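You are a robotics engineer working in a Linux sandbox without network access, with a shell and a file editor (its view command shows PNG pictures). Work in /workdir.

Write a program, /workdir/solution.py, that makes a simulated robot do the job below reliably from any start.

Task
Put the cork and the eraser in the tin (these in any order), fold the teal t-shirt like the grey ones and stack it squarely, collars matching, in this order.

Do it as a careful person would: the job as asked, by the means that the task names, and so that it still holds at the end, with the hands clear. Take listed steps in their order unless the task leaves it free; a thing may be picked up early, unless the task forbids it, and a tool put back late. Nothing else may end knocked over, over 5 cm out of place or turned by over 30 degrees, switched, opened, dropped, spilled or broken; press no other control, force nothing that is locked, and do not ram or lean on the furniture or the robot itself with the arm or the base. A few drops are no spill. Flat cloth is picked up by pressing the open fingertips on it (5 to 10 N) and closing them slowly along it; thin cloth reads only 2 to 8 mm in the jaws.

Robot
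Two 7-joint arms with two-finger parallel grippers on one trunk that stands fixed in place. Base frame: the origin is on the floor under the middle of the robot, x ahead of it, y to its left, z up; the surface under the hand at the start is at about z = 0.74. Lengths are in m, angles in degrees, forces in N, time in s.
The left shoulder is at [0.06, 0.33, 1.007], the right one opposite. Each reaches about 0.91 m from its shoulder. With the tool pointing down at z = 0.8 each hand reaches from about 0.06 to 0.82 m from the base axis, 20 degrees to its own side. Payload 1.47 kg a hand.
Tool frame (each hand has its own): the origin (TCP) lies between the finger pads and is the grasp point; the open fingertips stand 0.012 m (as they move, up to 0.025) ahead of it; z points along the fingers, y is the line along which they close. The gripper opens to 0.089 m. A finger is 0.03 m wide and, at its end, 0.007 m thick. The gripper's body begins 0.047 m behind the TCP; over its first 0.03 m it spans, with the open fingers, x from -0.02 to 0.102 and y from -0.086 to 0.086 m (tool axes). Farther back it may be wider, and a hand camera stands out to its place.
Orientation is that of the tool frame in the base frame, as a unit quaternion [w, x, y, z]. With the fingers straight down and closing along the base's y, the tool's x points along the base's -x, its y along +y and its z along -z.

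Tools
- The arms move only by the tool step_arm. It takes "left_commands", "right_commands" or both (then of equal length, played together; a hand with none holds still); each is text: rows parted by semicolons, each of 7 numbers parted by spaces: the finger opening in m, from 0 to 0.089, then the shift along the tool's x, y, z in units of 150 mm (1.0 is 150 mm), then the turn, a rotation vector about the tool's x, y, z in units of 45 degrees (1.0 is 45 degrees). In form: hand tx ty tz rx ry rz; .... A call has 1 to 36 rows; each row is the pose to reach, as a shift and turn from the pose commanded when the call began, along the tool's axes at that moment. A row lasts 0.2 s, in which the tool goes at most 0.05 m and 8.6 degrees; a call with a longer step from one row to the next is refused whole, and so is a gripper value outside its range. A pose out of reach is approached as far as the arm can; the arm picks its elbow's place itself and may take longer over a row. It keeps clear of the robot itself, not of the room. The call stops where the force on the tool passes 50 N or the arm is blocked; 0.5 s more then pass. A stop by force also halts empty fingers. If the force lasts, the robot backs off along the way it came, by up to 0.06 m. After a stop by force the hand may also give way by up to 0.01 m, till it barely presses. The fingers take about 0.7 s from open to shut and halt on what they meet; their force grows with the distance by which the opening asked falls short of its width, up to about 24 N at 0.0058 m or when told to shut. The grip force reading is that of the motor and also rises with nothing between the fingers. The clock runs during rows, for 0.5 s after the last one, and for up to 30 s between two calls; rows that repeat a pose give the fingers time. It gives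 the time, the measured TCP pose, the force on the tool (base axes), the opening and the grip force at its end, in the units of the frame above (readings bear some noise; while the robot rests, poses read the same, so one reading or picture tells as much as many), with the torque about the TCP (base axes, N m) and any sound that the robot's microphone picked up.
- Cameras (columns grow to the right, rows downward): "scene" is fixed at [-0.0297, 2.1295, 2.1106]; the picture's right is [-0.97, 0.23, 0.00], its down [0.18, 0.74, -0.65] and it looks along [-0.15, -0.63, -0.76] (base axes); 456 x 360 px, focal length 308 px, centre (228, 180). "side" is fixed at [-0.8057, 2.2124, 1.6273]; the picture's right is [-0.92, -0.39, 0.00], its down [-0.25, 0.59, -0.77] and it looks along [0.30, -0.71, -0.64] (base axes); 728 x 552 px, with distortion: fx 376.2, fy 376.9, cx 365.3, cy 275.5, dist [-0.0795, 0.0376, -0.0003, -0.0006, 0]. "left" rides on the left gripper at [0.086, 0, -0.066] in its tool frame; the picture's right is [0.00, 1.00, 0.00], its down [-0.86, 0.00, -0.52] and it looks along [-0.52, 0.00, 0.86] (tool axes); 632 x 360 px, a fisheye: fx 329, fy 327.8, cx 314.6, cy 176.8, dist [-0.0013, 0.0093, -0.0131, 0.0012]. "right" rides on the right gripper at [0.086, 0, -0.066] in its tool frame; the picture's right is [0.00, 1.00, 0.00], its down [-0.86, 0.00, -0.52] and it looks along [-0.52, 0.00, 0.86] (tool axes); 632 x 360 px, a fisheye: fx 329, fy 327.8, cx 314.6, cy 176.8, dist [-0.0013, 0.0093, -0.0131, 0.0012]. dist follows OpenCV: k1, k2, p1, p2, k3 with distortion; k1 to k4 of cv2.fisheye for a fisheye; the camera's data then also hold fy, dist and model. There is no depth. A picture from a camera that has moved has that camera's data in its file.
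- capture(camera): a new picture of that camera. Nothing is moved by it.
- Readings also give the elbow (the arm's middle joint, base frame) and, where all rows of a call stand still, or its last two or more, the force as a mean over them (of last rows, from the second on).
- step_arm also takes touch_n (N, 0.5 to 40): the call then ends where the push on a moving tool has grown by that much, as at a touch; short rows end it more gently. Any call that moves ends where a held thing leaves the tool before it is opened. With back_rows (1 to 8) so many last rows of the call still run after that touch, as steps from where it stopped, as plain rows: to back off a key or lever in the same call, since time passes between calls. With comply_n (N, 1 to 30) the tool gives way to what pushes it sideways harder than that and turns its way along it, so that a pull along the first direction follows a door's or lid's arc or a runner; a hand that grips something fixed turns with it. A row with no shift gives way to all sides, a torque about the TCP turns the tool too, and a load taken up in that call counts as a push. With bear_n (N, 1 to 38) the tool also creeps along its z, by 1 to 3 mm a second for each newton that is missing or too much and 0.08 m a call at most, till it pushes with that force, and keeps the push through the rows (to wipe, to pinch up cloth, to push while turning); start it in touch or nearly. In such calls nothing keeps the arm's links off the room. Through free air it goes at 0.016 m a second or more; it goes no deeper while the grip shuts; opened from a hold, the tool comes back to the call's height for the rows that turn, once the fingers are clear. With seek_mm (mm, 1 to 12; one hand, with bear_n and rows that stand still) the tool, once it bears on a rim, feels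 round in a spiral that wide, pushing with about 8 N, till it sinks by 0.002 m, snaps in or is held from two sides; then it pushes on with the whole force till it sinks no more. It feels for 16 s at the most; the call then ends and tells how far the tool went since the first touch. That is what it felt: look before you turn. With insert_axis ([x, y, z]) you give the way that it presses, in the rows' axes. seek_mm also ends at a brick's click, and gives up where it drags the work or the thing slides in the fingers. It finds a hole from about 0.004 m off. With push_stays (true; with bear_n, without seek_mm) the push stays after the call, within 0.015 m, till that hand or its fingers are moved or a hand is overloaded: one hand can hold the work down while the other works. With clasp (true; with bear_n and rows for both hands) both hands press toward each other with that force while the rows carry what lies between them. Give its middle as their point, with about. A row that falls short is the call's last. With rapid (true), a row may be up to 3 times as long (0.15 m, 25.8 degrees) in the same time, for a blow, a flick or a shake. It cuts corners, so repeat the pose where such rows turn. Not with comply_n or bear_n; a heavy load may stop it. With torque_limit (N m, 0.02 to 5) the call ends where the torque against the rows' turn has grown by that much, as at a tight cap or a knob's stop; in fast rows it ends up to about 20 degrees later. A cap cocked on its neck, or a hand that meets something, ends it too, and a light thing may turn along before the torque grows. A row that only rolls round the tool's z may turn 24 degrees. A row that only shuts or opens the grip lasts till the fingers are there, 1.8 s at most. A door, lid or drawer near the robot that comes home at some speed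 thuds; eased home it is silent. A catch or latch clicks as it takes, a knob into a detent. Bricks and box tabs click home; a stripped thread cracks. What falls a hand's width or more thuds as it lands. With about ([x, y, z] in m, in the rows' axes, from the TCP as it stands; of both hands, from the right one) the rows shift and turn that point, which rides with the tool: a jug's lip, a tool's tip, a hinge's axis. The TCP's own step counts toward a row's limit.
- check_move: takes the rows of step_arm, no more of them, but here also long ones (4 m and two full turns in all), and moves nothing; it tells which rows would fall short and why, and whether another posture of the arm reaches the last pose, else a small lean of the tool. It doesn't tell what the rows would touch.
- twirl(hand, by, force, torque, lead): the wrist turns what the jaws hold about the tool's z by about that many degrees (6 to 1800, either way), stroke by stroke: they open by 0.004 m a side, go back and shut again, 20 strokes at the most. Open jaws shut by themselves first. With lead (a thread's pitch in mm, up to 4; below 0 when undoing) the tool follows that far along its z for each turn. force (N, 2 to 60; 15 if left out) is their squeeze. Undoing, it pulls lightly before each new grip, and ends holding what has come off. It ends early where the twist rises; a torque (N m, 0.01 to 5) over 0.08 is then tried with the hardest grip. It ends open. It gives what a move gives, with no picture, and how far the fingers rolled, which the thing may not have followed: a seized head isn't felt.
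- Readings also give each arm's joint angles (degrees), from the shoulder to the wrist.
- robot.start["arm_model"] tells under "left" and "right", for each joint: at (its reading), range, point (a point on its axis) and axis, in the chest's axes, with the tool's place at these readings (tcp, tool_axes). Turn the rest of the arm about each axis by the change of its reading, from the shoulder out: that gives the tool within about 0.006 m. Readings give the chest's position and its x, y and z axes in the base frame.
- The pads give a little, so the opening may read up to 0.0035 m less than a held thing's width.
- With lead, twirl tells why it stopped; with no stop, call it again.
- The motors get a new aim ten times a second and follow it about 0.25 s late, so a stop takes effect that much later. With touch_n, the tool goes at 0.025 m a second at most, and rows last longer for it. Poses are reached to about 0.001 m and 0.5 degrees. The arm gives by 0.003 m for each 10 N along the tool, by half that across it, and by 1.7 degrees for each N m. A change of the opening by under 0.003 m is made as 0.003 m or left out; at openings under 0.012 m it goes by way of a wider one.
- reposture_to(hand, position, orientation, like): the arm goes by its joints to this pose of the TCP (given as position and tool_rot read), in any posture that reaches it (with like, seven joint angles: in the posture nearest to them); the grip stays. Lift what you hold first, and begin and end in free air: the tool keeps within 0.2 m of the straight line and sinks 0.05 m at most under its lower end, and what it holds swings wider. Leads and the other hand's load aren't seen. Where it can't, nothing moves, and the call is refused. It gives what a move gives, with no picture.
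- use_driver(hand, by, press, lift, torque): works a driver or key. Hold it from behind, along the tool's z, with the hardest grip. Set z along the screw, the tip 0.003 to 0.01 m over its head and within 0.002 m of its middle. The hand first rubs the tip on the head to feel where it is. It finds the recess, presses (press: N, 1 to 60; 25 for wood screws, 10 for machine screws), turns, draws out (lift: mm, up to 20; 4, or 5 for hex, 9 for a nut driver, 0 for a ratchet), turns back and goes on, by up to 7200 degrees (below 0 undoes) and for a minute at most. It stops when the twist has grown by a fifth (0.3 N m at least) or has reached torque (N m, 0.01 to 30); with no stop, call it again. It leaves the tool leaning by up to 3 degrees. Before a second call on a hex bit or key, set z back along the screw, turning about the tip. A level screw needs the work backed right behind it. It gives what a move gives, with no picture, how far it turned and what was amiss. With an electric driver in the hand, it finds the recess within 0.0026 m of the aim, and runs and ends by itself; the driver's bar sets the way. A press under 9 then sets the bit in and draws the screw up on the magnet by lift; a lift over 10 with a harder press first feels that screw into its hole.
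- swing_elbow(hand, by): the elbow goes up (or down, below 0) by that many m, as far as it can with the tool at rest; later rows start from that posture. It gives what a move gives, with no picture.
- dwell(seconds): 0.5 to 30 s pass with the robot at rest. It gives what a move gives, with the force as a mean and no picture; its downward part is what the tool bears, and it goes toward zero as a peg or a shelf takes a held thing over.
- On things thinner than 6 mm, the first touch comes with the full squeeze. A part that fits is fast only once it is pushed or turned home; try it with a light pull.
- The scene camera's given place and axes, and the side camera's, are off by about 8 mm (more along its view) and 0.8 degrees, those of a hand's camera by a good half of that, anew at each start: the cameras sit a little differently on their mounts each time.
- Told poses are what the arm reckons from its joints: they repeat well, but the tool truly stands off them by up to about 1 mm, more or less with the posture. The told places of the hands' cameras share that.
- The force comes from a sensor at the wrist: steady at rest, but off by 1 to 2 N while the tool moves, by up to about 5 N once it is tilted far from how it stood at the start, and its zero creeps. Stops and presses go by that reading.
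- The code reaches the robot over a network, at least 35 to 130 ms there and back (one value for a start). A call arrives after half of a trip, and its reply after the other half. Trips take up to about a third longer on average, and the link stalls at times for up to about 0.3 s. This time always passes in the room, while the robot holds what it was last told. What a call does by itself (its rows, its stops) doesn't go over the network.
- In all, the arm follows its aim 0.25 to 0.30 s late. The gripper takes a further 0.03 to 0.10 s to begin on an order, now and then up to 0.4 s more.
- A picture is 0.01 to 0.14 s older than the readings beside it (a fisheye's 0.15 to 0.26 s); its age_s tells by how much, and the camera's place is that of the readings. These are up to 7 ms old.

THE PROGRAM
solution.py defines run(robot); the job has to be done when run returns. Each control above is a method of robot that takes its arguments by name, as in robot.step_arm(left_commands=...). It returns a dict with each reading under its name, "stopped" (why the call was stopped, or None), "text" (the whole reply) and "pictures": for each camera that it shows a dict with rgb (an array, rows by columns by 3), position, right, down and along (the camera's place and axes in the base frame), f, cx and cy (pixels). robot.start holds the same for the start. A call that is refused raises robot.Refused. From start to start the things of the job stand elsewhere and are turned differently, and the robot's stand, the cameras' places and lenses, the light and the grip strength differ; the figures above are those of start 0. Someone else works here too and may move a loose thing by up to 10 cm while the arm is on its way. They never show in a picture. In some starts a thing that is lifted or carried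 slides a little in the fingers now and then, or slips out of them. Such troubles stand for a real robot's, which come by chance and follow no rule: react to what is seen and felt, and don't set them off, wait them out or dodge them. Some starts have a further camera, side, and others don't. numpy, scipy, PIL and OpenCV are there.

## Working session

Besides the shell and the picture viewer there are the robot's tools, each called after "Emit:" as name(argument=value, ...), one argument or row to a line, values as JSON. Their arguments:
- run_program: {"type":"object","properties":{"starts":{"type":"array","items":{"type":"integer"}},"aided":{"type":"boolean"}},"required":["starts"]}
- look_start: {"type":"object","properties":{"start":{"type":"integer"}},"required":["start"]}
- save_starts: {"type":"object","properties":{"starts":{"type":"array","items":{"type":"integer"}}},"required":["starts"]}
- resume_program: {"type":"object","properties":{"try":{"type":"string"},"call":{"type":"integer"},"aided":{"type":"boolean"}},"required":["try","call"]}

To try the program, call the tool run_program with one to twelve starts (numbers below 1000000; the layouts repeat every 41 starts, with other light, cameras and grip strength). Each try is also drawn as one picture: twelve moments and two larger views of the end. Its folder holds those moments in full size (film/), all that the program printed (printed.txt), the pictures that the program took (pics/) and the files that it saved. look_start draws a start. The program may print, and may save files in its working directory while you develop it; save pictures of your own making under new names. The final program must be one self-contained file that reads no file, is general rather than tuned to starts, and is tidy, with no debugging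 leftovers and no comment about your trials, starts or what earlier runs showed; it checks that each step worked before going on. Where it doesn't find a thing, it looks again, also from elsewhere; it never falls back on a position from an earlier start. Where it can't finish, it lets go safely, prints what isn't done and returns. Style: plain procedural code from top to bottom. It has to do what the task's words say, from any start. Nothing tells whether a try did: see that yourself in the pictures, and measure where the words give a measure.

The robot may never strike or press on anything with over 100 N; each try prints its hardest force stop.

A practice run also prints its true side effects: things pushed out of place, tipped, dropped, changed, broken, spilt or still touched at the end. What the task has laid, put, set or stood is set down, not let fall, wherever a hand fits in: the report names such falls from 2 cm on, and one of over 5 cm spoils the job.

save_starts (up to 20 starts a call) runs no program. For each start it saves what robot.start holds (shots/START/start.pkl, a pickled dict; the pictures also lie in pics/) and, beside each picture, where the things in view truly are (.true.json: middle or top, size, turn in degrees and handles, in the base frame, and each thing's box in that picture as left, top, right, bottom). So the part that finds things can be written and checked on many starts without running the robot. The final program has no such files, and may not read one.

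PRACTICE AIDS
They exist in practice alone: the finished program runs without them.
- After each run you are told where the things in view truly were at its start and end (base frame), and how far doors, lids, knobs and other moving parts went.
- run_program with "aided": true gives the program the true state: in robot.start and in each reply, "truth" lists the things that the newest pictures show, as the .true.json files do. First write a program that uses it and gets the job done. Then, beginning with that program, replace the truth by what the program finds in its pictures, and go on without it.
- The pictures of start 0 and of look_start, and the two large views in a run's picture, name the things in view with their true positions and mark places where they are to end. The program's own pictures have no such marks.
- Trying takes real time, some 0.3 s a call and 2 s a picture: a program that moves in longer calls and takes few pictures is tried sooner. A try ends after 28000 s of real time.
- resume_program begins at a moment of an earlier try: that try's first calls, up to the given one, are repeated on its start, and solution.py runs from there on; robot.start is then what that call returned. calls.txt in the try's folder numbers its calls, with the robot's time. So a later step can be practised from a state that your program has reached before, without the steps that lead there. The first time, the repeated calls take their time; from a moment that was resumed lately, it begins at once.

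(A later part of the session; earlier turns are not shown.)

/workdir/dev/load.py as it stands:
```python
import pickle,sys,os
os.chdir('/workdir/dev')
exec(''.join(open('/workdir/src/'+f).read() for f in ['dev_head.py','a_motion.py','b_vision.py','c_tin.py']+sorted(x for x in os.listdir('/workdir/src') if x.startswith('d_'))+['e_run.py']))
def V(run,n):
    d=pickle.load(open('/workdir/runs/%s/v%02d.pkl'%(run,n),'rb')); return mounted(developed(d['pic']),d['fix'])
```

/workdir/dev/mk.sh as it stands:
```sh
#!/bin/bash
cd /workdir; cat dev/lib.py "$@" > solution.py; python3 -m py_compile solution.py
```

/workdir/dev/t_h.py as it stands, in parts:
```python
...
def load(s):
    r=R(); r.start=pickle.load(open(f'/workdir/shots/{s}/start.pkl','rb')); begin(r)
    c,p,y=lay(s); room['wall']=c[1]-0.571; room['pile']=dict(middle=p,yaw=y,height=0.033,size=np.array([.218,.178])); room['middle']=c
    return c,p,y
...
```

View /workdir/dev/m.jpg

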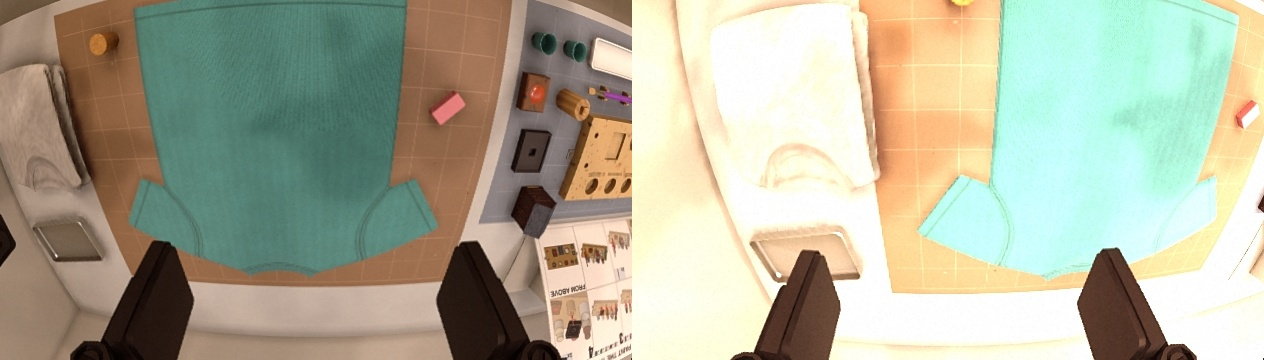

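Emit:
save_starts(
  starts=[700001,700002,700003,700004,700005,700006,700007,700008,700009,700010,700011,700012,700013,700014,700015,700016,700017,700018,700019,700020],
)

```text
shots/700001: start.pkl, pics/000_scene.true.json, pics/000_right.true.json, pics/000_left.true.json
shots/700002: start.pkl, pics/000_scene.true.json, pics/000_right.true.json, pics/000_left.true.json, pics/000_side.true.json
shots/700003: start.pkl, pics/000_scene.true.json, pics/000_right.true.json, pics/000_left.true.json, pics/000_side.true.json
shots/700004: start.pkl, pics/000_scene.true.json, pics/000_right.true.json, pics/000_left.true.json, pics/000_side.true.json
shots/700005: start.pkl, pics/000_scene.true.json, pics/000_right.true.json, pics/000_left.true.json, pics/000_side.true.json
shots/700006: start.pkl, pics/000_scene.true.json, pics/000_right.true.json, pics/000_left.true.json, pics/000_side.true.json
shots/700007: start.pkl, pics/000_scene.true.json, pics/000_right.true.json, pics/000_left.true.json, pics/000_side.true.json
shots/700008: start.pkl, pics/000_scene.true.json, pics/000_right.true.json, pics/000_left.true.json, pics/000_side.true.json
shots/700009: start.pkl, pics/000_scene.true.json, pics/000_right.true.json, pics/000_left.true.json, pics/000_side.true.json
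shots/700010: start.pkl, pics/000_scene.true.json, pics/000_right.true.json, pics/000_left.true.json, pics/000_side.true.json
shots/700011: start.pkl, pics/000_scene.true.json, pics/000_right.true.json, pics/000_left.true.json, pics/000_side.true.json
shots/700012: start.pkl, pics/000_scene.true.json, pics/000_right.true.json, pics/000_left.true.json
shots/700013: start.pkl, pics/000_scene.true.json, pics/000_right.true.json, pics/000_left.true.json, pics/000_side.true.json
shots/700014: start.pkl, pics/000_scene.true.json, pics/000_right.true.json, pics/000_left.true.json, pics/000_side.true.json
shots/700015: start.pkl, pics/000_scene.true.json, pics/000_right.true.json, pics/000_left.true.json, pics/000_side.true.json
shots/700016: start.pkl, pics/000_scene.true.json, pics/000_right.true.json, pics/000_left.true.json, pics/000_side.true.json
shots/700017: start.pkl, pics/000_scene.true.json, pics/000_right.true.json, pics/000_left.true.json, pics/000_side.true.json
shots/700018: start.pkl, pics/000_scene.true.json, pics/000_right.true.json, pics/000_left.true.json, pics/000_side.true.json
shots/700019: start.pkl, pics/000_scene.true.json, pics/000_right.true.json, pics/000_left.true.json, pics/000_side.true.json
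shots/700020: start.pkl, pics/000_scene.true.json, pics/000_right.true.json, pics/000_left.true.json, pics/000_side.true.json
```

Emit:
save_starts(
  starts=[700021,700022,700023,700024,700025,700026,700027,700028,700029,700030,700031,700032,700033,700034,700035,700036,700037,700038,700039,700040],
)

```text
shots/700021: start.pkl, pics/000_scene.true.json, pics/000_right.true.json, pics/000_left.true.json, pics/000_side.true.json
shots/700022: start.pkl, pics/000_scene.true.json, pics/000_right.true.json, pics/000_left.true.json, pics/000_side.true.json
shots/700023: start.pkl, pics/000_scene.true.json, pics/000_right.true.json, pics/000_left.true.json
shots/700024: start.pkl, pics/000_scene.true.json, pics/000_right.true.json, pics/000_left.true.json, pics/000_side.true.json
shots/700025: start.pkl, pics/000_scene.true.json, pics/000_right.true.json, pics/000_left.true.json, pics/000_side.true.json
shots/700026: start.pkl, pics/000_scene.true.json, pics/000_right.true.json, pics/000_left.true.json, pics/000_side.true.json
shots/700027: start.pkl, pics/000_scene.true.json, pics/000_right.true.json, pics/000_left.true.json, pics/000_side.true.json
shots/700028: start.pkl, pics/000_scene.true.json, pics/000_right.true.json, pics/000_left.true.json, pics/000_side.true.json
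shots/700029: start.pkl, pics/000_scene.true.json, pics/000_right.true.json, pics/000_left.true.json, pics/000_side.true.json
shots/700030: start.pkl, pics/000_scene.true.json, pics/000_right.true.json, pics/000_left.true.json, pics/000_side.true.json
shots/700031: start.pkl, pics/000_scene.true.json, pics/000_right.true.json, pics/000_left.true.json, pics/000_side.true.json
shots/700032: start.pkl, pics/000_scene.true.json, pics/000_right.true.json, pics/000_left.true.json, pics/000_side.true.json
shots/700033: start.pkl, pics/000_scene.true.json, pics/000_right.true.json, pics/000_left.true.json, pics/000_side.true.json
shots/700034: start.pkl, pics/000_scene.true.json, pics/000_right.true.json, pics/000_left.true.json, pics/000_side.true.json
shots/700035: start.pkl, pics/000_scene.true.json, pics/000_right.true.json, pics/000_left.true.json, pics/000_side.true.json
shots/700036: start.pkl, pics/000_scene.true.json, pics/000_right.true.json, pics/000_left.true.json, pics/000_side.true.json
shots/700037: start.pkl, pics/000_scene.true.json, pics/000_right.true.json, pics/000_left.true.json, pics/000_side.true.json
shots/700038: start.pkl, pics/000_scene.true.json, pics/000_right.true.json, pics/000_left.true.json, pics/000_side.true.json
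shots/700039: start.pkl, pics/000_scene.true.json, pics/000_right.true.json, pics/000_left.true.json, pics/000_side.true.json
shots/700040: start.pkl, pics/000_scene.true.json, pics/000_right.true.json, pics/000_left.true.json, pics/000_side.true.json
```

Emit:
save_starts(
  starts=[700041,700042,700043,700044,700045,700046,700047,700048,700049,700050,700051,700052,700053,700054,700055,700056,700057,700058,700059,700060],
)

```text
shots/700041: start.pkl, pics/000_scene.true.json, pics/000_right.true.json, pics/000_left.true.json, pics/000_side.true.json
shots/700042: start.pkl, pics/000_scene.true.json, pics/000_right.true.json, pics/000_left.true.json, pics/000_side.true.json
shots/700043: start.pkl, pics/000_scene.true.json, pics/000_right.true.json, pics/000_left.true.json, pics/000_side.true.json
shots/700044: start.pkl, pics/000_scene.true.json, pics/000_right.true.json, pics/000_left.true.json, pics/000_side.true.json
shots/700045: start.pkl, pics/000_scene.true.json, pics/000_right.true.json, pics/000_left.true.json, pics/000_side.true.json
shots/700046: start.pkl, pics/000_scene.true.json, pics/000_right.true.json, pics/000_left.true.json, pics/000_side.true.json
shots/700047: start.pkl, pics/000_scene.true.json, pics/000_right.true.json, pics/000_left.true.json, pics/000_side.true.json
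shots/700048: start.pkl, pics/000_scene.true.json, pics/000_right.true.json, pics/000_left.true.json, pics/000_side.true.json
shots/700049: start.pkl, pics/000_scene.true.json, pics/000_right.true.json, pics/000_left.true.json, pics/000_side.true.json
shots/700050: start.pkl, pics/000_scene.true.json, pics/000_right.true.json, pics/000_left.true.json, pics/000_side.true.json
shots/700051: start.pkl, pics/000_scene.true.json, pics/000_right.true.json, pics/000_left.true.json, pics/000_side.true.json
shots/700052: start.pkl, pics/000_scene.true.json, pics/000_right.true.json, pics/000_left.true.json, pics/000_side.true.json
shots/700053: start.pkl, pics/000_scene.true.json, pics/000_right.true.json, pics/000_left.true.json, pics/000_side.true.json
shots/700054: start.pkl, pics/000_scene.true.json, pics/000_right.true.json, pics/000_left.true.json, pics/000_side.true.json
shots/700055: start.pkl, pics/000_scene.true.json, pics/000_right.true.json, pics/000_left.true.json, pics/000_side.true.json
shots/700056: start.pkl, pics/000_scene.true.json, pics/000_right.true.json, pics/000_left.true.json, pics/000_side.true.json
shots/700057: start.pkl, pics/000_scene.true.json, pics/000_right.true.json, pics/000_left.true.json, pics/000_side.true.json
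shots/700058: start.pkl, pics/000_scene.true.json, pics/000_right.true.json, pics/000_left.true.json, pics/000_side.true.json
shots/700059: start.pkl, pics/000_scene.true.json, pics/000_right.true.json, pics/000_left.true.json, pics/000_side.true.json
shots/700060: start.pkl, pics/000_scene.true.json, pics/000_right.true.json, pics/000_left.true.json, pics/000_side.true.json
```

Emit:
save_starts(
  starts=[700061,700062,700063,700064,700065,700066,700067,700068,700069,700070,700071,700072,700073,700074,700075,700076,700077,700078,700079,700080],
)

```text
shots/700061: start.pkl, pics/000_scene.true.json, pics/000_right.true.json, pics/000_left.true.json, pics/000_side.true.json
shots/700062: start.pkl, pics/000_scene.true.json, pics/000_right.true.json, pics/000_left.true.json, pics/000_side.true.json
shots/700063: start.pkl, pics/000_scene.true.json, pics/000_right.true.json, pics/000_left.true.json, pics/000_side.true.json
shots/700064: start.pkl, pics/000_scene.true.json, pics/000_right.true.json, pics/000_left.true.json, pics/000_side.true.json
shots/700065: start.pkl, pics/000_scene.true.json, pics/000_right.true.json, pics/000_left.true.json, pics/000_side.true.json
shots/700066: start.pkl, pics/000_scene.true.json, pics/000_right.true.json, pics/000_left.true.json, pics/000_side.true.json
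shots/700067: start.pkl, pics/000_scene.true.json, pics/000_right.true.json, pics/000_left.true.json, pics/000_side.true.json
shots/700068: start.pkl, pics/000_scene.true.json, pics/000_right.true.json, pics/000_left.true.json, pics/000_side.true.json
shots/700069: start.pkl, pics/000_scene.true.json, pics/000_right.true.json, pics/000_left.true.json, pics/000_side.true.json
shots/700070: start.pkl, pics/000_scene.true.json, pics/000_right.true.json, pics/000_left.true.json, pics/000_side.true.json
shots/700071: start.pkl, pics/000_scene.true.json, pics/000_right.true.json, pics/000_left.true.json, pics/000_side.true.json
shots/700072: start.pkl, pics/000_scene.true.json, pics/000_right.true.json, pics/000_left.true.json, pics/000_side.true.json
shots/700073: start.pkl, pics/000_scene.true.json, pics/000_right.true.json, pics/000_left.true.json, pics/000_side.true.json
shots/700074: start.pkl, pics/000_scene.true.json, pics/000_right.true.json, pics/000_left.true.json, pics/000_side.true.json
shots/700075: start.pkl, pics/000_scene.true.json, pics/000_right.true.json, pics/000_left.true.json, pics/000_side.true.json
shots/700076: start.pkl, pics/000_scene.true.json, pics/000_right.true.json, pics/000_left.true.json
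shots/700077: start.pkl, pics/000_scene.true.json, pics/000_right.true.json, pics/000_left.true.json
shots/700078: start.pkl, pics/000_scene.true.json, pics/000_right.true.json, pics/000_left.true.json, pics/000_side.true.json
shots/700079: start.pkl, pics/000_scene.true.json, pics/000_right.true.json, pics/000_left.true.json, pics/000_side.true.json
shots/700080: start.pkl, pics/000_scene.true.json, pics/000_right.true.json, pics/000_left.true.json
```

Emit:
save_starts(
  starts=[700081,700082,700083,700084,700085,700086,700087,700088,700089,700090,700091,700092,700093,700094,700095,700096,700097,700098,700099,414149],
)

```text
shots/700081: start.pkl, pics/000_scene.true.json, pics/000_right.true.json, pics/000_left.true.json, pics/000_side.true.json
shots/700082: start.pkl, pics/000_scene.true.json, pics/000_right.true.json, pics/000_left.true.json, pics/000_side.true.json
shots/700083: start.pkl, pics/000_scene.true.json, pics/000_right.true.json, pics/000_left.true.json, pics/000_side.true.json
shots/700084: start.pkl, pics/000_scene.true.json, pics/000_right.true.json, pics/000_left.true.json, pics/000_side.true.json
shots/700085: start.pkl, pics/000_scene.true.json, pics/000_right.true.json, pics/000_left.true.json, pics/000_side.true.json
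shots/700086: start.pkl, pics/000_scene.true.json, pics/000_right.true.json, pics/000_left.true.json, pics/000_side.true.json
shots/700087: start.pkl, pics/000_scene.true.json, pics/000_right.true.json, pics/000_left.true.json, pics/000_side.true.json
shots/700088: start.pkl, pics/000_scene.true.json, pics/000_right.true.json, pics/000_left.true.json, pics/000_side.true.json
shots/700089: start.pkl, pics/000_scene.true.json, pics/000_right.true.json, pics/000_left.true.json, pics/000_side.true.json
shots/700090: start.pkl, pics/000_scene.true.json, pics/000_right.true.json, pics/000_left.true.json, pics/000_side.true.json
shots/700091: start.pkl, pics/000_scene.true.json, pics/000_right.true.json, pics/000_left.true.json, pics/000_side.true.json
shots/700092: start.pkl, pics/000_scene.true.json, pics/000_right.true.json, pics/000_left.true.json, pics/000_side.true.json
shots/700093: start.pkl, pics/000_scene.true.json, pics/000_right.true.json, pics/000_left.true.json, pics/000_side.true.json
shots/700094: start.pkl, pics/000_scene.true.json, pics/000_right.true.json, pics/000_left.true.json, pics/000_side.true.json
shots/700095: start.pkl, pics/000_scene.true.json, pics/000_right.true.json, pics/000_left.true.json, pics/000_side.true.json
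shots/700096: start.pkl, pics/000_scene.true.json, pics/000_right.true.json, pics/000_left.true.json
shots/700097: start.pkl, pics/000_scene.true.json, pics/000_right.true.json, pics/000_left.true.json, pics/000_side.true.json
shots/700098: start.pkl, pics/000_scene.true.json, pics/000_right.true.json, pics/000_left.true.json, pics/000_side.true.json
shots/700099: start.pkl, pics/000_scene.true.json, pics/000_right.true.json, pics/000_left.true.json, pics/000_side.true.json
shots/414149: start.pkl, pics/000_scene.true.json, pics/000_right.true.json, pics/000_left.true.json, pics/000_side.true.json
```

```bash
cd /workdir; cat > dev/expo.py <<'E'
import glob,cv2,numpy as np
T=[]
for cam in ('left','right'):
    m={}
    for f in glob.glob('/workdir/shots/*/pics/000_%s.png'%cam)+glob.glob('/workdir/runs/*/pics/000_%s.png'%cam):
        s=f.split('/')[-3].split('start')[-1]
        if s in m: continue
        i=cv2.imread(f); m[s]=(int(np.median(i[...,1])),round(float((i.max(2)>=250).mean()),2),s,f)
    m=sorted(m.values()); print(cam,len(m),[x[:3] for x in m[:4]],[x[:3] for x in m[-7:]])
    T.append(np.hstack([cv2.putText(cv2.resize(cv2.imread(x[3]),None,fx=0.6,fy=0.6),x[2],(4,16),0,0.6,(0,0,255),2) for x in m[:1]+m[-3:]]))
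cv2.imwrite('/workdir/dev/m.jpg',np.vstack(T))
E
python3 dev/expo.py
```

```text
left 198 [(71, 0.0, '700031'), (73, 0.0, '633761'), (84, 0.0, '700055'), (90, 0.0, '36')] [(154, 0.07, '5'), (155, 0.06, '845088'), (155, 0.08, '192675'), (159, 0.11, '700032'), (170, 0.13, '700022'), (178, 0.16, '700040'), (188, 0.2, '367623')]
right 198 [(90, 0.0, '4'), (91, 0.0, '700084'), (92, 0.0, '700056'), (96, 0.0, '700054')] [(148, 0.01, '700081'), (149, 0.01, '161955'), (150, 0.01, '935797'), (154, 0.0, '700089'), (155, 0.0, '6161'), (155, 0.04, '6183'), (253, 0.84, '414149')]
```

View /workdir/dev/m.jpg

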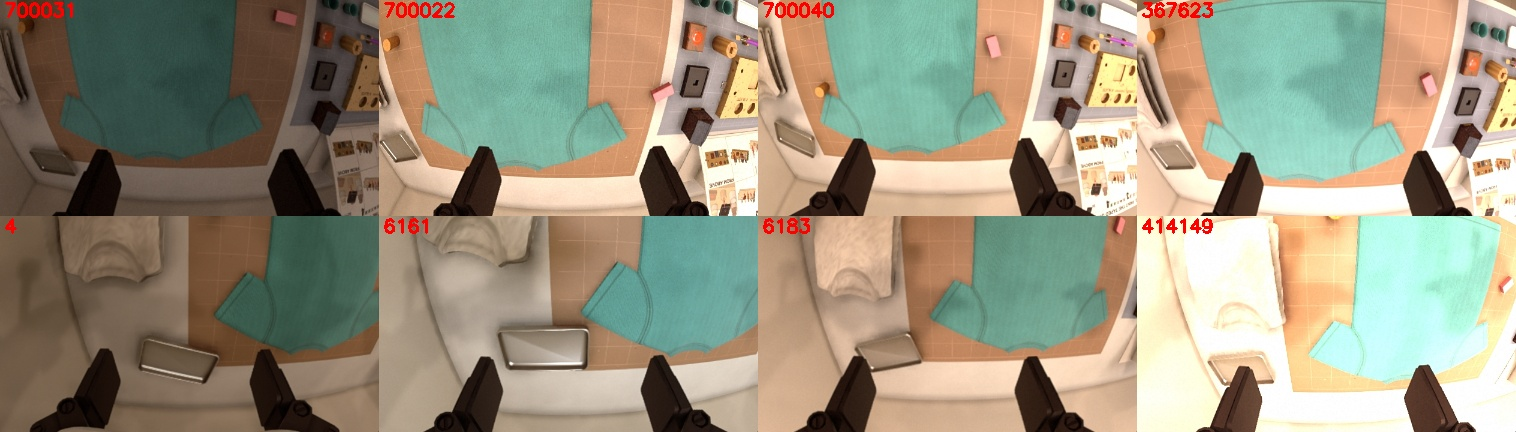

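```bash
cd /workdir; grep -A12 "checkpoint tin" runs/063_start634547/log.txt | grep -v "swing\|plan" | cut -c1-200; grep -h "still there" runs/058*/log.txt runs/063*/log.txt | awk '{gsub(/[\[\]]/,""); print $4, $5}' | sort -k2 -n | tail -6 | tr '\n' ';';  grep -h "still there" runs/058*/log.txt runs/063*/log.txt | awk '{print $4}' | sort -n | head -8 | tr '\n' ' '; echo; grep "still there" runs/063_start634547/log.txt; sed -n '/checkpoint tin/,/checkpoint bundle/p' runs/063_start457971/log.txt | grep -v "swing\|plan\|pressed\|still" | cut -c1-170 | tail -32
```

```text
  85.4 == checkpoint tin
  88.9 picture v15
  88.9 cloth [0.2382 0.0707] yaw 0.2 len 0.4485 half 0.1657
  88.9    left  [166. 166. 166. 166. 166. 166. 214. 241. 259. 211. 131.] right [166. 166. 166. 166. 166. 166. 214. 241. 259. 211. 131.]
  88.9    end   [434. 447. 443. 436. 435. 437. 443. 446. 434.]
  96.4 picture v16
  96.4 still there? 323 [0.0014 0.0019 0.0124]
 101.0 pressed | l tip=[0.5696 0.3113 0.002 ] F=[-0.7  0.9  6. ] w=0.0338 | r tip=[0.2573 0.2251 0.0013] F=[-1.7 -1.2  6.7] w=0.0338
297 0.0036;339 0.0037;290 0.0038;291 0.004;336 0.0041;294 0.0046;179 209 215 219 224 225 226 226 
  96.4 still there? 323 [0.0014 0.0019 0.0124]
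 128.1 still there? 359 [0.0021 0.0025 0.0027]
 157.7 still there? 248 [0.0009 0.0013 0.0016]
 190.8 still there? 219 [0.0012 0.0014 0.002 ]
 257.7 still there? 248 [0.0024 0.0072 0.008 ]
 122.6 cloth [0.2892 0.037 ] yaw -0.0 len 0.4463 half 0.1276
 122.6    left  [124. 126. 127. 128. 129. 130. 130. 130. 131. 131. 131.] right [128. 128. 128. 128. 128. 128. 175. 202. 219. 170.  91.]
 122.6    end   [417. 426. 433. 445. 441. 434. 432. 434. 439.]
 125.0 picture v17
 132.6 pinched | l tip=[0.2504 0.6208 0.3149] F=[-0.1  0.2  0.2] w=0.0259 | r tip=[ 0.6236 -0.1487  0.0016] F=[-0.2 -1.5  5.7] w=0.0041
 136.5 over | l tip=[0.2504 0.6208 0.3149] F=[0.  0.2 0.3] w=0.0259 | r tip=[ 0.6196 -0.0559  0.0131] F=[ 0.1 -0.3  0.5] w=0.0037
 145.4 picture v18
 145.4 cloth [0.2891 0.0336] yaw 1.0 len 0.4463 half 0.1276
 145.4    left  [126. 127. 128. 128. 128. 129. 128. 128. 127. 127. 126.] right [127. 127. 128. 128. 128. 128. 140. 141. 140. 139.  88.]
 145.4    end   [417. 425. 434. 447. 439. 433. 432. 435. 444.]
 154.7 picture v19
 163.2 pinched | l tip=[ 0.3113 -0.0638  0.0014] F=[ 0.2 -0.9  5.6] w=0.0041 | r tip=[ 0.6284 -0.0696  0.0035] F=[ 0.  -1.3  5.6] w=0.0044
 167.2 over | l tip=[0.3085 0.0248 0.0139] F=[0.2 0.1 0.6] w=0.0041 | r tip=[0.6227 0.0438 0.0258] F=[0.2 0.1 0.2] w=0.0044
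 182.3 picture v20
 182.3 cloth [0.2875 0.0668] yaw 1.8 len 0.4458 half 0.0914
 182.3    left  [90. 91. 92. 91. 92. 91. 91. 90. 89. 89. 87.] right [86. 89. 91. 92. 93. 93. 93. 95. 96. 97. 96.]
 182.3    end   [431. 445. 437. 433. 432. 435. 444. 441. 433.]
 182.3 == checkpoint strip
 193.9 slid | l tip=[0.2499 0.62   0.315 ] F=[0.1 0.5 0.2] w=0.0259 | r tip=[0.3841 0.0697 0.0048] F=[1.5 0.4 3.1] w=0.0866
 202.9 picture v21
 202.9 cloth [0.2748 0.0674] yaw 0.8 len 0.4452 half 0.0916
 202.9    left  [90. 91. 91. 92. 92. 93. 94. 93. 93. 93. 92.] right [90. 91. 92. 92. 92. 92. 91. 92. 93. 93. 91.]
 202.9    end   [429. 442. 440. 434. 431. 433. 439. 446. 432.]
 210.1 picture v22
 218.0 pinched | l tip=[0.6828 0.1402 0.0048] F=[0.6 0.  6.2] w=0.0015 | r tip=[0.6816 0.0077 0.0051] F=[1.2 0.5 6.5] w=0.0041
 220.3 tugged | l tip=[0.739  0.1427 0.0096] F=[-0.5 -0.5  0.6] w=0.0015 | r tip=[0.7369 0.0054 0.0082] F=[-0.6  0.4  0.8] w=0.0037
 227.7 over | l tip=[0.3488 0.1375 0.0263] F=[-0.2  0.5  1.1] w=0.0015 | r tip=[0.3549 0.001  0.0245] F=[0.2 0.3 0.3] w=0.0030
 240.4 picture v23
 240.4 cloth [0.5379 0.0727] yaw 183.5 len 0.2115 half 0.0994
 240.4    left  [ 98.  99. 104. 100.  95.] right [101.  99. 100. 100. 103.]
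 240.4    end   [200. 212. 205. 205. 206. 209. 210. 211. 202.]
 240.4 == checkpoint bundle
```

```bash
cd /workdir; sed -n '/checkpoint tin/,/ over /p' runs/063_start634547/log.txt | grep -v "swing\|plan\|   left\|   end" | cut -c1-200 | tail -9;  grep -h -A1 "pinched" runs/058*/log.txt runs/063*/log.txt | grep -B1 tugged | grep pinched | grep -o "w=[0-9.]*" | cut -c5-8 | paste - - | tr '\n\t' '; '; python3 - <<'E'
exec(open('/workdir/dev/load.py').read())
T=[]
for run,ns in (('063_start457971',(21,22,23)),('063_start260019',(21,22,23))):
    T.append(np.hstack([V(run,n)['rgb'][:,60:570] for n in ns]))
cv2.imwrite('/workdir/dev/m.jpg',np.vstack(T)[...,::-1])
E
```

```text
  85.4 == checkpoint tin
  88.9 picture v15
  88.9 cloth [0.2382 0.0707] yaw 0.2 len 0.4485 half 0.1657
  96.4 picture v16
  96.4 still there? 323 [0.0014 0.0019 0.0124]
 101.0 pressed | l tip=[0.5696 0.3113 0.002 ] F=[-0.7  0.9  6. ] w=0.0338 | r tip=[0.2573 0.2251 0.0013] F=[-1.7 -1.2  6.7] w=0.0338
 103.6 pinched | l tip=[0.5702 0.2941 0.0015] F=[-0.3  2.2  5.7] w=0.0042 | r tip=[0.2576 0.2085 0.0019] F=[-0.3  1.5  5. ] w=0.0046
 109.3 over | l tip=[0.5684 0.0384 0.0138] F=[-0.1  0.3  1.2] w=0.0042 | r tip=[0.2573 0.1096 0.0125] F=[-1.   0.2  0. ] w=0.0042
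0048 0038;0020 0048;0023 0040;0021 0049;0063 0059;0032 0056;0019 0051;0049 0061;0071 0067;0020 0052;0020 0040;0060 0036;0014 0058;0020 0053;0052 0059;0020 0060;0015 0041;0044 0044;0023 0015;0019 0056;0024 0040;0022 0061;0029 0048;
```

View /workdir/dev/m.jpg

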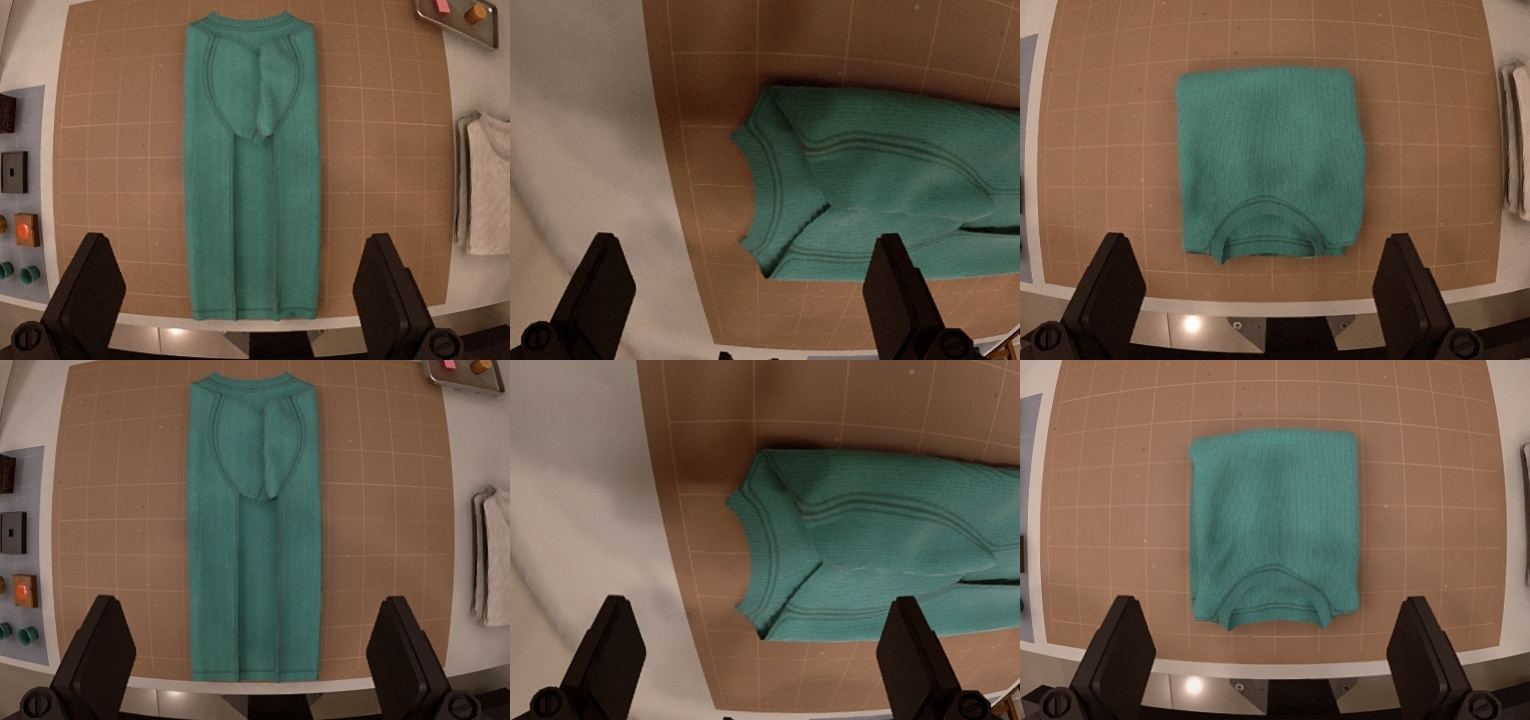

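```bash
cd /workdir; cat src/final.sh; cat src/mk.sh; ls; ls src; wc -l src/*.py
```

```text
#!/bin/bash
cd /workdir/src; cat a_motion.py b_vision.py c_tin.py d_fold.py d_stack.py e_run.py | grep -v '#DEV' | sed 's/  #FINAL//' > ../solution.py; python3 -m py_compile ../solution.py; wc -l ../solution.py
#!/bin/bash
cd /workdir/src; cat dev_head.py a_motion.py b_vision.py c_tin.py $(ls d_*.py 2>/dev/null) e_run.py "$@" | grep -v '#FINAL' > ../solution.py; python3 -m py_compile ../solution.py
__pycache__
dev
log.txt
pics
runs
shots
solution.py
src
src_bak1
src_bak2
start0
a_motion.py
b_vision.py
c_tin.py
d_fold.py
d_stack.py
dev_head.py
e_run.py
final.sh
mk.sh
x1.py
x10.py
x11.py
x12.py
x13.py
x2.py
x3.py
x4.py
x5.py
x6.py
x7.py
x8.py
x9.py
xc.py
xr.py
  374 src/a_motion.py
  327 src/b_vision.py
  212 src/c_tin.py
  173 src/d_fold.py
  227 src/d_stack.py
   37 src/dev_head.py
   44 src/e_run.py
    5 src/x1.py
   13 src/x10.py
   27 src/x11.py
   28 src/x12.py
   28 src/x13.py
   38 src/x2.py
   10 src/x3.py
   14 src/x4.py
    4 src/x5.py
   20 src/x6.py
    5 src/x7.py
   14 src/x8.py
    5 src/x9.py
   25 src/xc.py
    1 src/xr.py
 1631 total
```

```bash
cd /workdir; cp -r src src_bak3; bash src/final.sh; sed -n 1,380p solution.py
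```

```text
1311 ../solution.py
"""Put the cork and the eraser in the tin, then fold the teal t-shirt and stack it on the grey ones.

The shirt lies face down. Its sleeves and sides are folded in, its upper half is laid over the
lower one, and the bundle is turned on the mat and drawn onto the pile by both hands.
Lengths are in m, angles in degrees, places in the base frame.
"""

import itertools

import cv2
import numpy as np
from scipy.ndimage import map_coordinates
from scipy.optimize import least_squares, minimize
from scipy.spatial.transform import Rotation

HANDS = ("left", "right")
OPEN = 0.089
TABLE = 0.7405
UP = np.array([0.0, 0.0, 1.0])
SIDEWAYS = np.array([0.0, 1.0, 0.0])
CAMERA = np.array([0.086, 0.0, -0.066])  # a hand's camera, in its tool frame
REST = {"left": np.array([0.25, 0.62, 1.08]), "right": np.array([0.4, -0.24, 1.05])}

# How an edge is laid over: it is drawn out by tug, lifted to ceiling at most and lowered at the slope fall;
# the fingers end rolled by roll, and then stroke it out by STROKE.
SIDE_FOLD = {"tug": 0.0, "ceiling": 0.2, "fall": 0.8, "roll": 20}
END_FOLD = {"tug": 0.06, "ceiling": 0.12, "fall": 2.0, "roll": 2}
STROKE = 0.035

arm = {}  # for each hand: its model, its latest readings and its camera's correction
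room = {}  # what has been found so far


class Stuck(Exception):
    """The job cannot go on."""


# ---------------------------------------------------------------- geometry

def rot(axis, angle):
    return Rotation.from_euler(axis, angle, degrees=True).as_matrix()


def flat(angle):
    """Turn in the table's plane: its columns point along the angle and to the left of it."""
    return rot("z", angle)[:2, :2]


def heading(way):
    return np.degrees(np.arctan2(way[1], way[0]))


def wrap(angle, period=360):
    return (angle + period / 2) % period - period / 2


def above(xy, height):
    return np.array([xy[0], xy[1], TABLE + height])


def level(way):
    return np.append(way, 0)


def down(yaw, pitch=0.0):
    """Fingers down and closing across yaw; the camera is on the side opposite to yaw, and pitch swings the fingers there."""
    return rot("z", yaw) @ np.diag([-1.0, 1.0, -1.0]) @ rot("y", pitch)


def finger_length(opening):
    return np.interp(opening, [0, 0.02, 0.04, 0.06, OPEN], [0.0245, 0.025, 0.0238, 0.021, 0.012])


def pose(tips, axes, opening):
    """The tool's place, axes and opening that put the middle of the fingertips at tips."""
    return tips - axes[:, 2] * finger_length(opening), axes, opening


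def tips_of(hand):
    return arm[hand]["place"] + arm[hand]["axes"][:, 2] * finger_length(arm[hand]["width"])


def here(hand, shift=(0, 0, 0), opening=None):
    """The hand's present pose, shifted or with another opening."""
    now = arm[hand]
    return now["place"] + shift, now["axes"], now["asked"] if opening is None else opening


def spaced(ways, step=0.04, turn=7.0):
    """Rows through each hand's poses, the hands keeping pace with each other."""
    rows = {hand: [poses[0]] for hand, poses in ways.items()}
    for i in range(1, len(next(iter(ways.values())))):
        legs = {hand: (w[i][0] - w[i - 1][0], Rotation.from_matrix(w[i - 1][1].T @ w[i][1]).as_rotvec())
                for hand, w in ways.items()}
        n = int(max(max(np.linalg.norm(d) / step, np.degrees(np.linalg.norm(r)) / turn) for d, r in legs.values())) + 1
        for hand, (d, r) in legs.items():
            place, axes, opening = ways[hand][i - 1]
            change = ways[hand][i][2] - opening
            for f in np.arange(1, n + 1) / n:
                rows[hand].append((place + f * d, axes @ Rotation.from_rotvec(f * r).as_matrix(), opening + f * change))
    return rows


# ---------------------------------------------------------------- the arms' postures

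def shoulder(hand):
    return room["chest"] + arm[hand]["model"]["point"][0]


def forward(hand, joints):
    """For each posture: the tool's place and axes, and a point and the axis of each joint."""
    model = arm[hand]["model"]
    turn, shift = np.tile(np.eye(3), (len(joints), 1, 1)), np.tile(room["chest"], (len(joints), 1))
    points, axes = [], []
    for i in range(7):
        axis, point = np.array(model["axis"][i]), np.array(model["point"][i])
        points.append(turn @ point + shift)
        axes.append(turn @ axis)
        turn = turn @ Rotation.from_rotvec(np.radians(joints[:, i, None] - model["at"][i]) * axis).as_matrix()
        shift = points[-1] - turn @ point
    return turn @ model["tcp"] + shift, turn @ np.transpose(model["tool_axes"]), np.stack(points, 1), np.stack(axes, 1)


def solve(hand, joints, goal, steps):
    """The nearest postures that reach the goal, and by how much each misses it."""
    for i in range(steps + 1):
        place, tool, points, axes = forward(hand, joints)
        error = np.hstack([goal[0] - place, Rotation.from_matrix(goal[1] @ tool.transpose(0, 2, 1)).as_rotvec()])
        if i < steps:
            jacobian = np.concatenate([np.cross(axes, place[:, None] - points), axes], 2)
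            damped = jacobian.transpose(0, 2, 1) @ jacobian + 2e-4 * np.eye(6)
            change = np.degrees(jacobian @ np.linalg.solve(damped, error[..., None]))[..., 0]
            joints = joints + change / np.maximum(1, np.abs(change).max(1, keepdims=True) / 25)
    return joints, np.linalg.norm(error[:, :3], axis=1) + 0.1 * np.linalg.norm(error[:, 3:], axis=1)


def balls(hand, joints):
    """Centres and radii of balls that fill the arm."""
    place, tool, p, a = forward(hand, joints)
    sign = 1 if hand == "left" else -1
    bulge = p[:, 3] + 0.1 * sign * a[:, 3]
    waist = p[:, 4] - 0.18 * a[:, 4] * np.sign((a[:, 4] * (p[:, 4] - p[:, 3])).sum(1, keepdims=True))
    pedestal = [(p[:, 0] - drop * UP, 0.045) for drop in (0.05, 0.1)]
    parts = [*pedestal, (p[:, 0], 0.06), ((p[:, 0] + p[:, 2]) / 2, 0.055), (p[:, 2], 0.05), (p[:, 3], 0.05), (bulge, 0.052),
             (0.6 * bulge + 0.4 * waist + 0.025 * sign * a[:, 3], 0.052), (waist, 0.05), ((waist + p[:, 4]) / 2, 0.05),
             (p[:, 4], 0.05), (p[:, 4] + 0.05 * sign * a[:, 5], 0.045), (p[:, 4] - 0.03 * sign * a[:, 5], 0.045),
             (p[:, 6] - 0.1 * tool[:, :, 2], 0.05), (p[:, 6], 0.045), (place + tool @ [0, 0.04, -0.08], 0.035),
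             (place + tool @ [0, -0.04, -0.08], 0.035), (place + tool @ CAMERA, 0.02)]
    return np.stack([centre for centre, _ in parts], 1), np.array([radius for _, radius in parts])


def wall_gap(hand, joints):
    """How far the arm keeps from the wall; the hand, whose place is known better than the elbow's, is given a credit."""
    centres, radii = balls(hand, joints)
    return (centres[..., 1] - radii + 0.025 * (np.arange(len(radii)) >= len(radii) - 5)).min(1) - room["wall"]


def swing_fault(hand, start, end):
    """How badly the swing from one posture to another nears the wall, dips toward the table or strays from its line."""
    swing = np.linspace(start, end, 12)
    centres, radii = balls(hand, swing)
    place, tool = forward(hand, swing)[:2]
    low = np.minimum((centres[..., 2] - radii).min(1), place[:, 2] + 0.02 * tool[:, 2, 2]) - TABLE
    wall = wall_gap(hand, swing)
    stray = np.linalg.norm(place[:, None] - np.linspace(place[0], place[-1], 20), axis=2).min(1).max()
    excess = [min(0.02, wall[0]) - wall.min(), min(0.12, low[0], low[-1]) - 0.02 - low.min(), stray - 0.19]
    return np.maximum(excess, 0) @ [40, 40, 5]


def arm_gap(first, second):
    """The least distance between two arms' balls over a motion."""
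    apart = np.linalg.norm(first[0][:, :, None] - second[0][:, None], axis=3)
    return (apart - first[1][:, None] - second[1]).min()


def trace(hand, joints, rows):
    """The joint paths by which the arm follows the rows from these postures, and by how much each misses them."""
    paths, worst = [], 0
    for row in rows:
        joints, miss = solve(hand, joints, row, 3)
        paths.append(joints)
        worst = np.maximum(worst, miss)
    return np.stack(paths, 1), worst


def reaching(hand, goal, near):
    """Postures that reach the goal, one of them close to near; the shoulder takes each in two ways."""
    bearing = heading(goal[0] - shoulder(hand)) * (1 if hand == "right" else -1)
    seeds = [[bearing + swing, 25, -swing, 100, 0, 70, wrist] for swing in range(-45, 111, 15) for wrist in (-110, 10, 130)]
    joints, miss = solve(hand, np.vstack([near, seeds]), goal, 30)
    joints = np.vstack([joints, joints * [1, -1, 1, 1, 1, 1, 1] + [180, 0, 180, 0, 0, 0, 0]])
    joints, miss = solve(hand, wrap(joints - [0, 0, 0, 90, 0, 0, 0]) + [0, 0, 0, 90, 0, 0, 0], goal, 2)
    limits = np.array(arm[hand]["model"]["range"])
    joints = joints[(miss < 0.001) & (joints > limits[:, 0]).all(1) & (joints < limits[:, 1]).all(1)]
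    return joints[[i for i in range(len(joints)) if (np.abs(joints[:i] - joints[i]).max(1, initial=0) > 4).all()]]


def postures(hand, rows):
    """The best postures to begin the rows in, as (fault, merit, joint path); a fault of 0 is none.

    A posture counts as bad as its close neighbours, since a small difference may grow along the rows.
    """
    limits, now = np.array(arm[hand]["model"]["range"]), arm[hand]["joints"]
    joints = reaching(hand, rows[0], now)
    if not len(joints):
        return []
    paths, misses = trace(hand, np.vstack([joints + [-swing, 0, swing, 0, 0, 0, 0] for swing in (0, -4, 4)]), rows)
    leeway = np.minimum(paths - limits[:, 0], np.minimum(limits[:, 1], 177) - paths).min((1, 2))
    wall = wall_gap(hand, paths.reshape(-1, 7)).reshape(3, len(joints), -1).min((0, 2))
    faults = 40 * np.maximum(0.035 - wall, 0) + (np.maximum(8 - leeway, 0) / 8 + 400 * np.maximum(misses - 0.001, 0))[:len(joints)]
    rated = []
    for fault, path in zip(faults, paths):
        twist = np.abs(path[[0, -1]]).mean(0) @ [0.02, 0, 0.03, 0, 0, 0, 0] + 0.1 * abs(path[0, 4])
        elbow_height = forward(hand, path)[2][:, 3, 2].min()
        merit = elbow_height - (twist + 0.03 * np.abs(path[0] - now).max()) / 90
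        rated.append((fault, merit - 0.08 * swing_fault(hand, now, path[0]), path))
    return sorted(rated, key=lambda option: option[0] - option[1])[:12]


def plan(ways):
    """The fault of the best postures for the hands' ways, and these postures."""
    rows = spaced(ways, 0.035, 8)
    options = {hand: postures(hand, rows[hand]) if hand in ways else [(0, 0, arm[hand]["joints"][None])] for hand in HANDS}
    bodies = {hand: [balls(hand, path) for _, _, path in options[hand]] for hand in HANDS}
    best = (np.inf, np.inf, None)
    for left, left_body in zip(options["left"], bodies["left"]):
        for right, right_body in zip(options["right"], bodies["right"]):
            fault = left[0] + right[0] + 30 * max(0.035 - arm_gap(left_body, right_body), 0)
            if fault - left[1] - right[1] < best[0]:
                best = (fault - left[1] - right[1], fault, {"left": left[2][0], "right": right[2][0]})
    return best[1:]


# ---------------------------------------------------------------- moving

def note(reply):
    """Keep the reply's readings."""
    for hand in HANDS:
        if hand + "_position" in reply:
            w, x, y, z = reply[hand + "_tool_rot"]
            arm[hand].update(place=np.array(reply[hand + "_position"], float), axes=Rotation.from_quat([x, y, z, w]).as_matrix(),
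                             joints=np.array(reply[hand + "_joint angles"], float), width=reply[hand + "_gripper_width"],
                             force=np.array(reply[hand + "_force"], float))
    return reply


def row_text(hand, rows):
    place, axes = arm[hand]["place"], arm[hand]["axes"]
    texts = []
    for to_place, to_axes, opening in rows:
        shift = axes.T @ (to_place - place) / 0.15
        turn = Rotation.from_matrix(axes.T @ to_axes).as_rotvec(degrees=True) / 45
        texts.append(" ".join(f"{n:.5f}" for n in (np.clip(opening, 0, OPEN), *shift, *turn)))
    return "; ".join(texts)


def nears_wall(rows, margin):
    """Whether the rows would take the right arm closer to the wall than the margin."""
    gaps = wall_gap("right", trace("right", arm["right"]["joints"][None], [here("right"), *rows.get("right", [])])[0][0])
    return gaps.min() < min(gaps[0] - 0.005, margin)


def play(robot, rows, **options):
    """Run the rows. False if the hands fell short or were stopped; room["stop"] tells why they were."""
    if nears_wall(rows, 0.003):
        room["stop"] = "the arm would meet the wall"
        return False
    count = len(next(iter(rows.values())))
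    for part in np.array_split(np.arange(count), (count + 35) // 36):
        texts = {hand + "_commands": row_text(hand, [rows[hand][i] for i in part]) for hand in rows}
        reply = note(robot.step_arm(**texts, **options))
        for hand in rows:
            arm[hand]["asked"] = rows[hand][part[-1]][2]
        room["stop"] = reply["stopped"]
        short = max(np.linalg.norm(arm[hand]["place"] - rows[hand][part[-1]][0]) for hand in rows)
        if room["stop"] or (short > 0.009 and "bear_n" not in options):
            return False
    return True


def move(robot, ways, step=0.04, turn=7.0, wait=0, **options):
    """Move the hands on straight lines through their poses, and stay for wait rows."""
    rows = spaced({hand: [here(hand), *poses] for hand, poses in ways.items()}, step, turn)
    return play(robot, {hand: r[1:] + r[-1:] * wait for hand, r in rows.items()}, **options)


def rise(robot, hands, height=0.12):
    """Take the fingertips up to this height; cloth that comes off them may stop them on the way."""
    for _ in range(3):
        low = [hand for hand in hands if tips_of(hand)[2] < TABLE + height - 0.02]
        if low:
            move(robot, {hand: [here(hand, (TABLE + height - tips_of(hand)[2]) * UP)] for hand in low})


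def reposture(robot, hand, goal, joints, splits=2):
    """Swing the arm to the goal in this posture; by way of a raised pose where the direct swing is awkward or refused."""
    now = arm[hand]["joints"]
    if swing_fault(hand, now, joints) < (0.05 if splits else 1):
        x, y, z, w = Rotation.from_matrix(goal[1]).as_quat().tolist()
        try:
            note(robot.reposture_to(hand=hand, position=goal[0].tolist(), orientation=[w, x, y, z], like=joints.tolist()))
            return np.linalg.norm(arm[hand]["place"] - goal[0]) < 0.01
        except robot.Refused:
            pass
    halfway = (now + joints) / 2
    place, axes = (part[0] for part in forward(hand, halfway[None])[:2])
    via = (np.maximum((2 * place + arm[hand]["place"] + goal[0]) / 4, [0.3, room["wall"] + 0.2, TABLE + 0.25]), axes)
    choices = reaching(hand, via, halfway) if splits else []
    if not len(choices):
        return False
    costs = [[swing_fault(hand, end, choice) + (np.abs(choice - end).max() / 300) ** 2 for choice in choices]
             for end in (now, joints)]
    halfway = choices[np.argmin(np.sum(costs, 0))]
    return reposture(robot, hand, via, halfway, splits - 1) and reposture(robot, hand, goal, joints, splits - 1)


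def rest(robot, hand):
    """Take a hand out of the way."""
    if np.linalg.norm(arm[hand]["place"] - REST[hand]) > 0.02:
        rise(robot, [hand])
        goal = (REST[hand], down(180 if hand == "left" else -150), arm[hand]["asked"])
        joints = plan({hand: [goal]})[1]
        if joints is not None:
            reposture(robot, hand, goal, joints[hand])


def swing_gap(first, joints):
    """How far the arms keep apart when first swings to its joints, and then the other one."""
    second = HANDS[first == "left"]
    swing = {hand: balls(hand, np.linspace(arm[hand]["joints"], joints[hand], 10)) for hand in HANDS}
    waiting, arrived = balls(second, arm[second]["joints"][None]), balls(first, joints[first][None])
    return min(arm_gap(swing[first], waiting), arm_gap(swing[second], arrived))


def get_ready(robot, ways):
    """Bring the hands to the first pose of their ways, in postures that suit the whole ways; by way of their rest if need be."""
    rise(robot, ways)
    for attempt in range(2):
        joints = plan(ways)[1]
        if joints is None:
            break
        order = sorted(ways, key=lambda hand: swing_gap(hand, joints), reverse=True)
        if attempt or swing_gap(order[0], joints) > 0.01:
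            if all(reposture(robot, hand, ways[hand][0], joints[hand]) for hand in order):
                return
            rise(robot, ways)
        for hand in HANDS:
            rest(robot, hand)
    raise Stuck("the arms do not reach the place")


def leaning(hand, tips, axes, about):
    """The axes, tipped about the given level axis just so far that the arm reaches the tips, and that angle."""
    hand_length, wrist_offset, arm_length = 0.272, 0.076, 0.625
    about = about * np.sign(about @ np.cross(tips - shoulder(hand), UP))
    for angle in range(46):
        tipped = Rotation.from_rotvec(about * angle, degrees=True).as_matrix() @ axes
        back = shoulder(hand) - tips + hand_length * tipped[:, 2]
        along = back @ tipped[:, 2]
        if np.hypot(np.linalg.norm(back - along * tipped[:, 2]) - wrist_offset, along) < arm_length:
            break
    return tipped, angle


# ---------------------------------------------------------------- cameras

def mounted(picture, fix):
    """The picture with its camera corrected by fix, a shift and a turn in the camera's axes."""
    axes = np.stack([picture["right"], picture["down"], picture["along"]], 1)
    return dict(picture, eye=picture["position"] + axes @ fix[:3], axes=axes @ Rotation.from_rotvec(fix[3:]).as_matrix())


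def bend(view, angle):
    """The fisheye's distortion at this angle off its axis."""
    return np.polyval([*view["dist"][::-1], 1], angle * angle)


def project(view, points):
    x, y, z = np.moveaxis((points - view["eye"]) @ view["axes"], -1, 0)
    radius = np.hypot(x, y) + 1e-12
```

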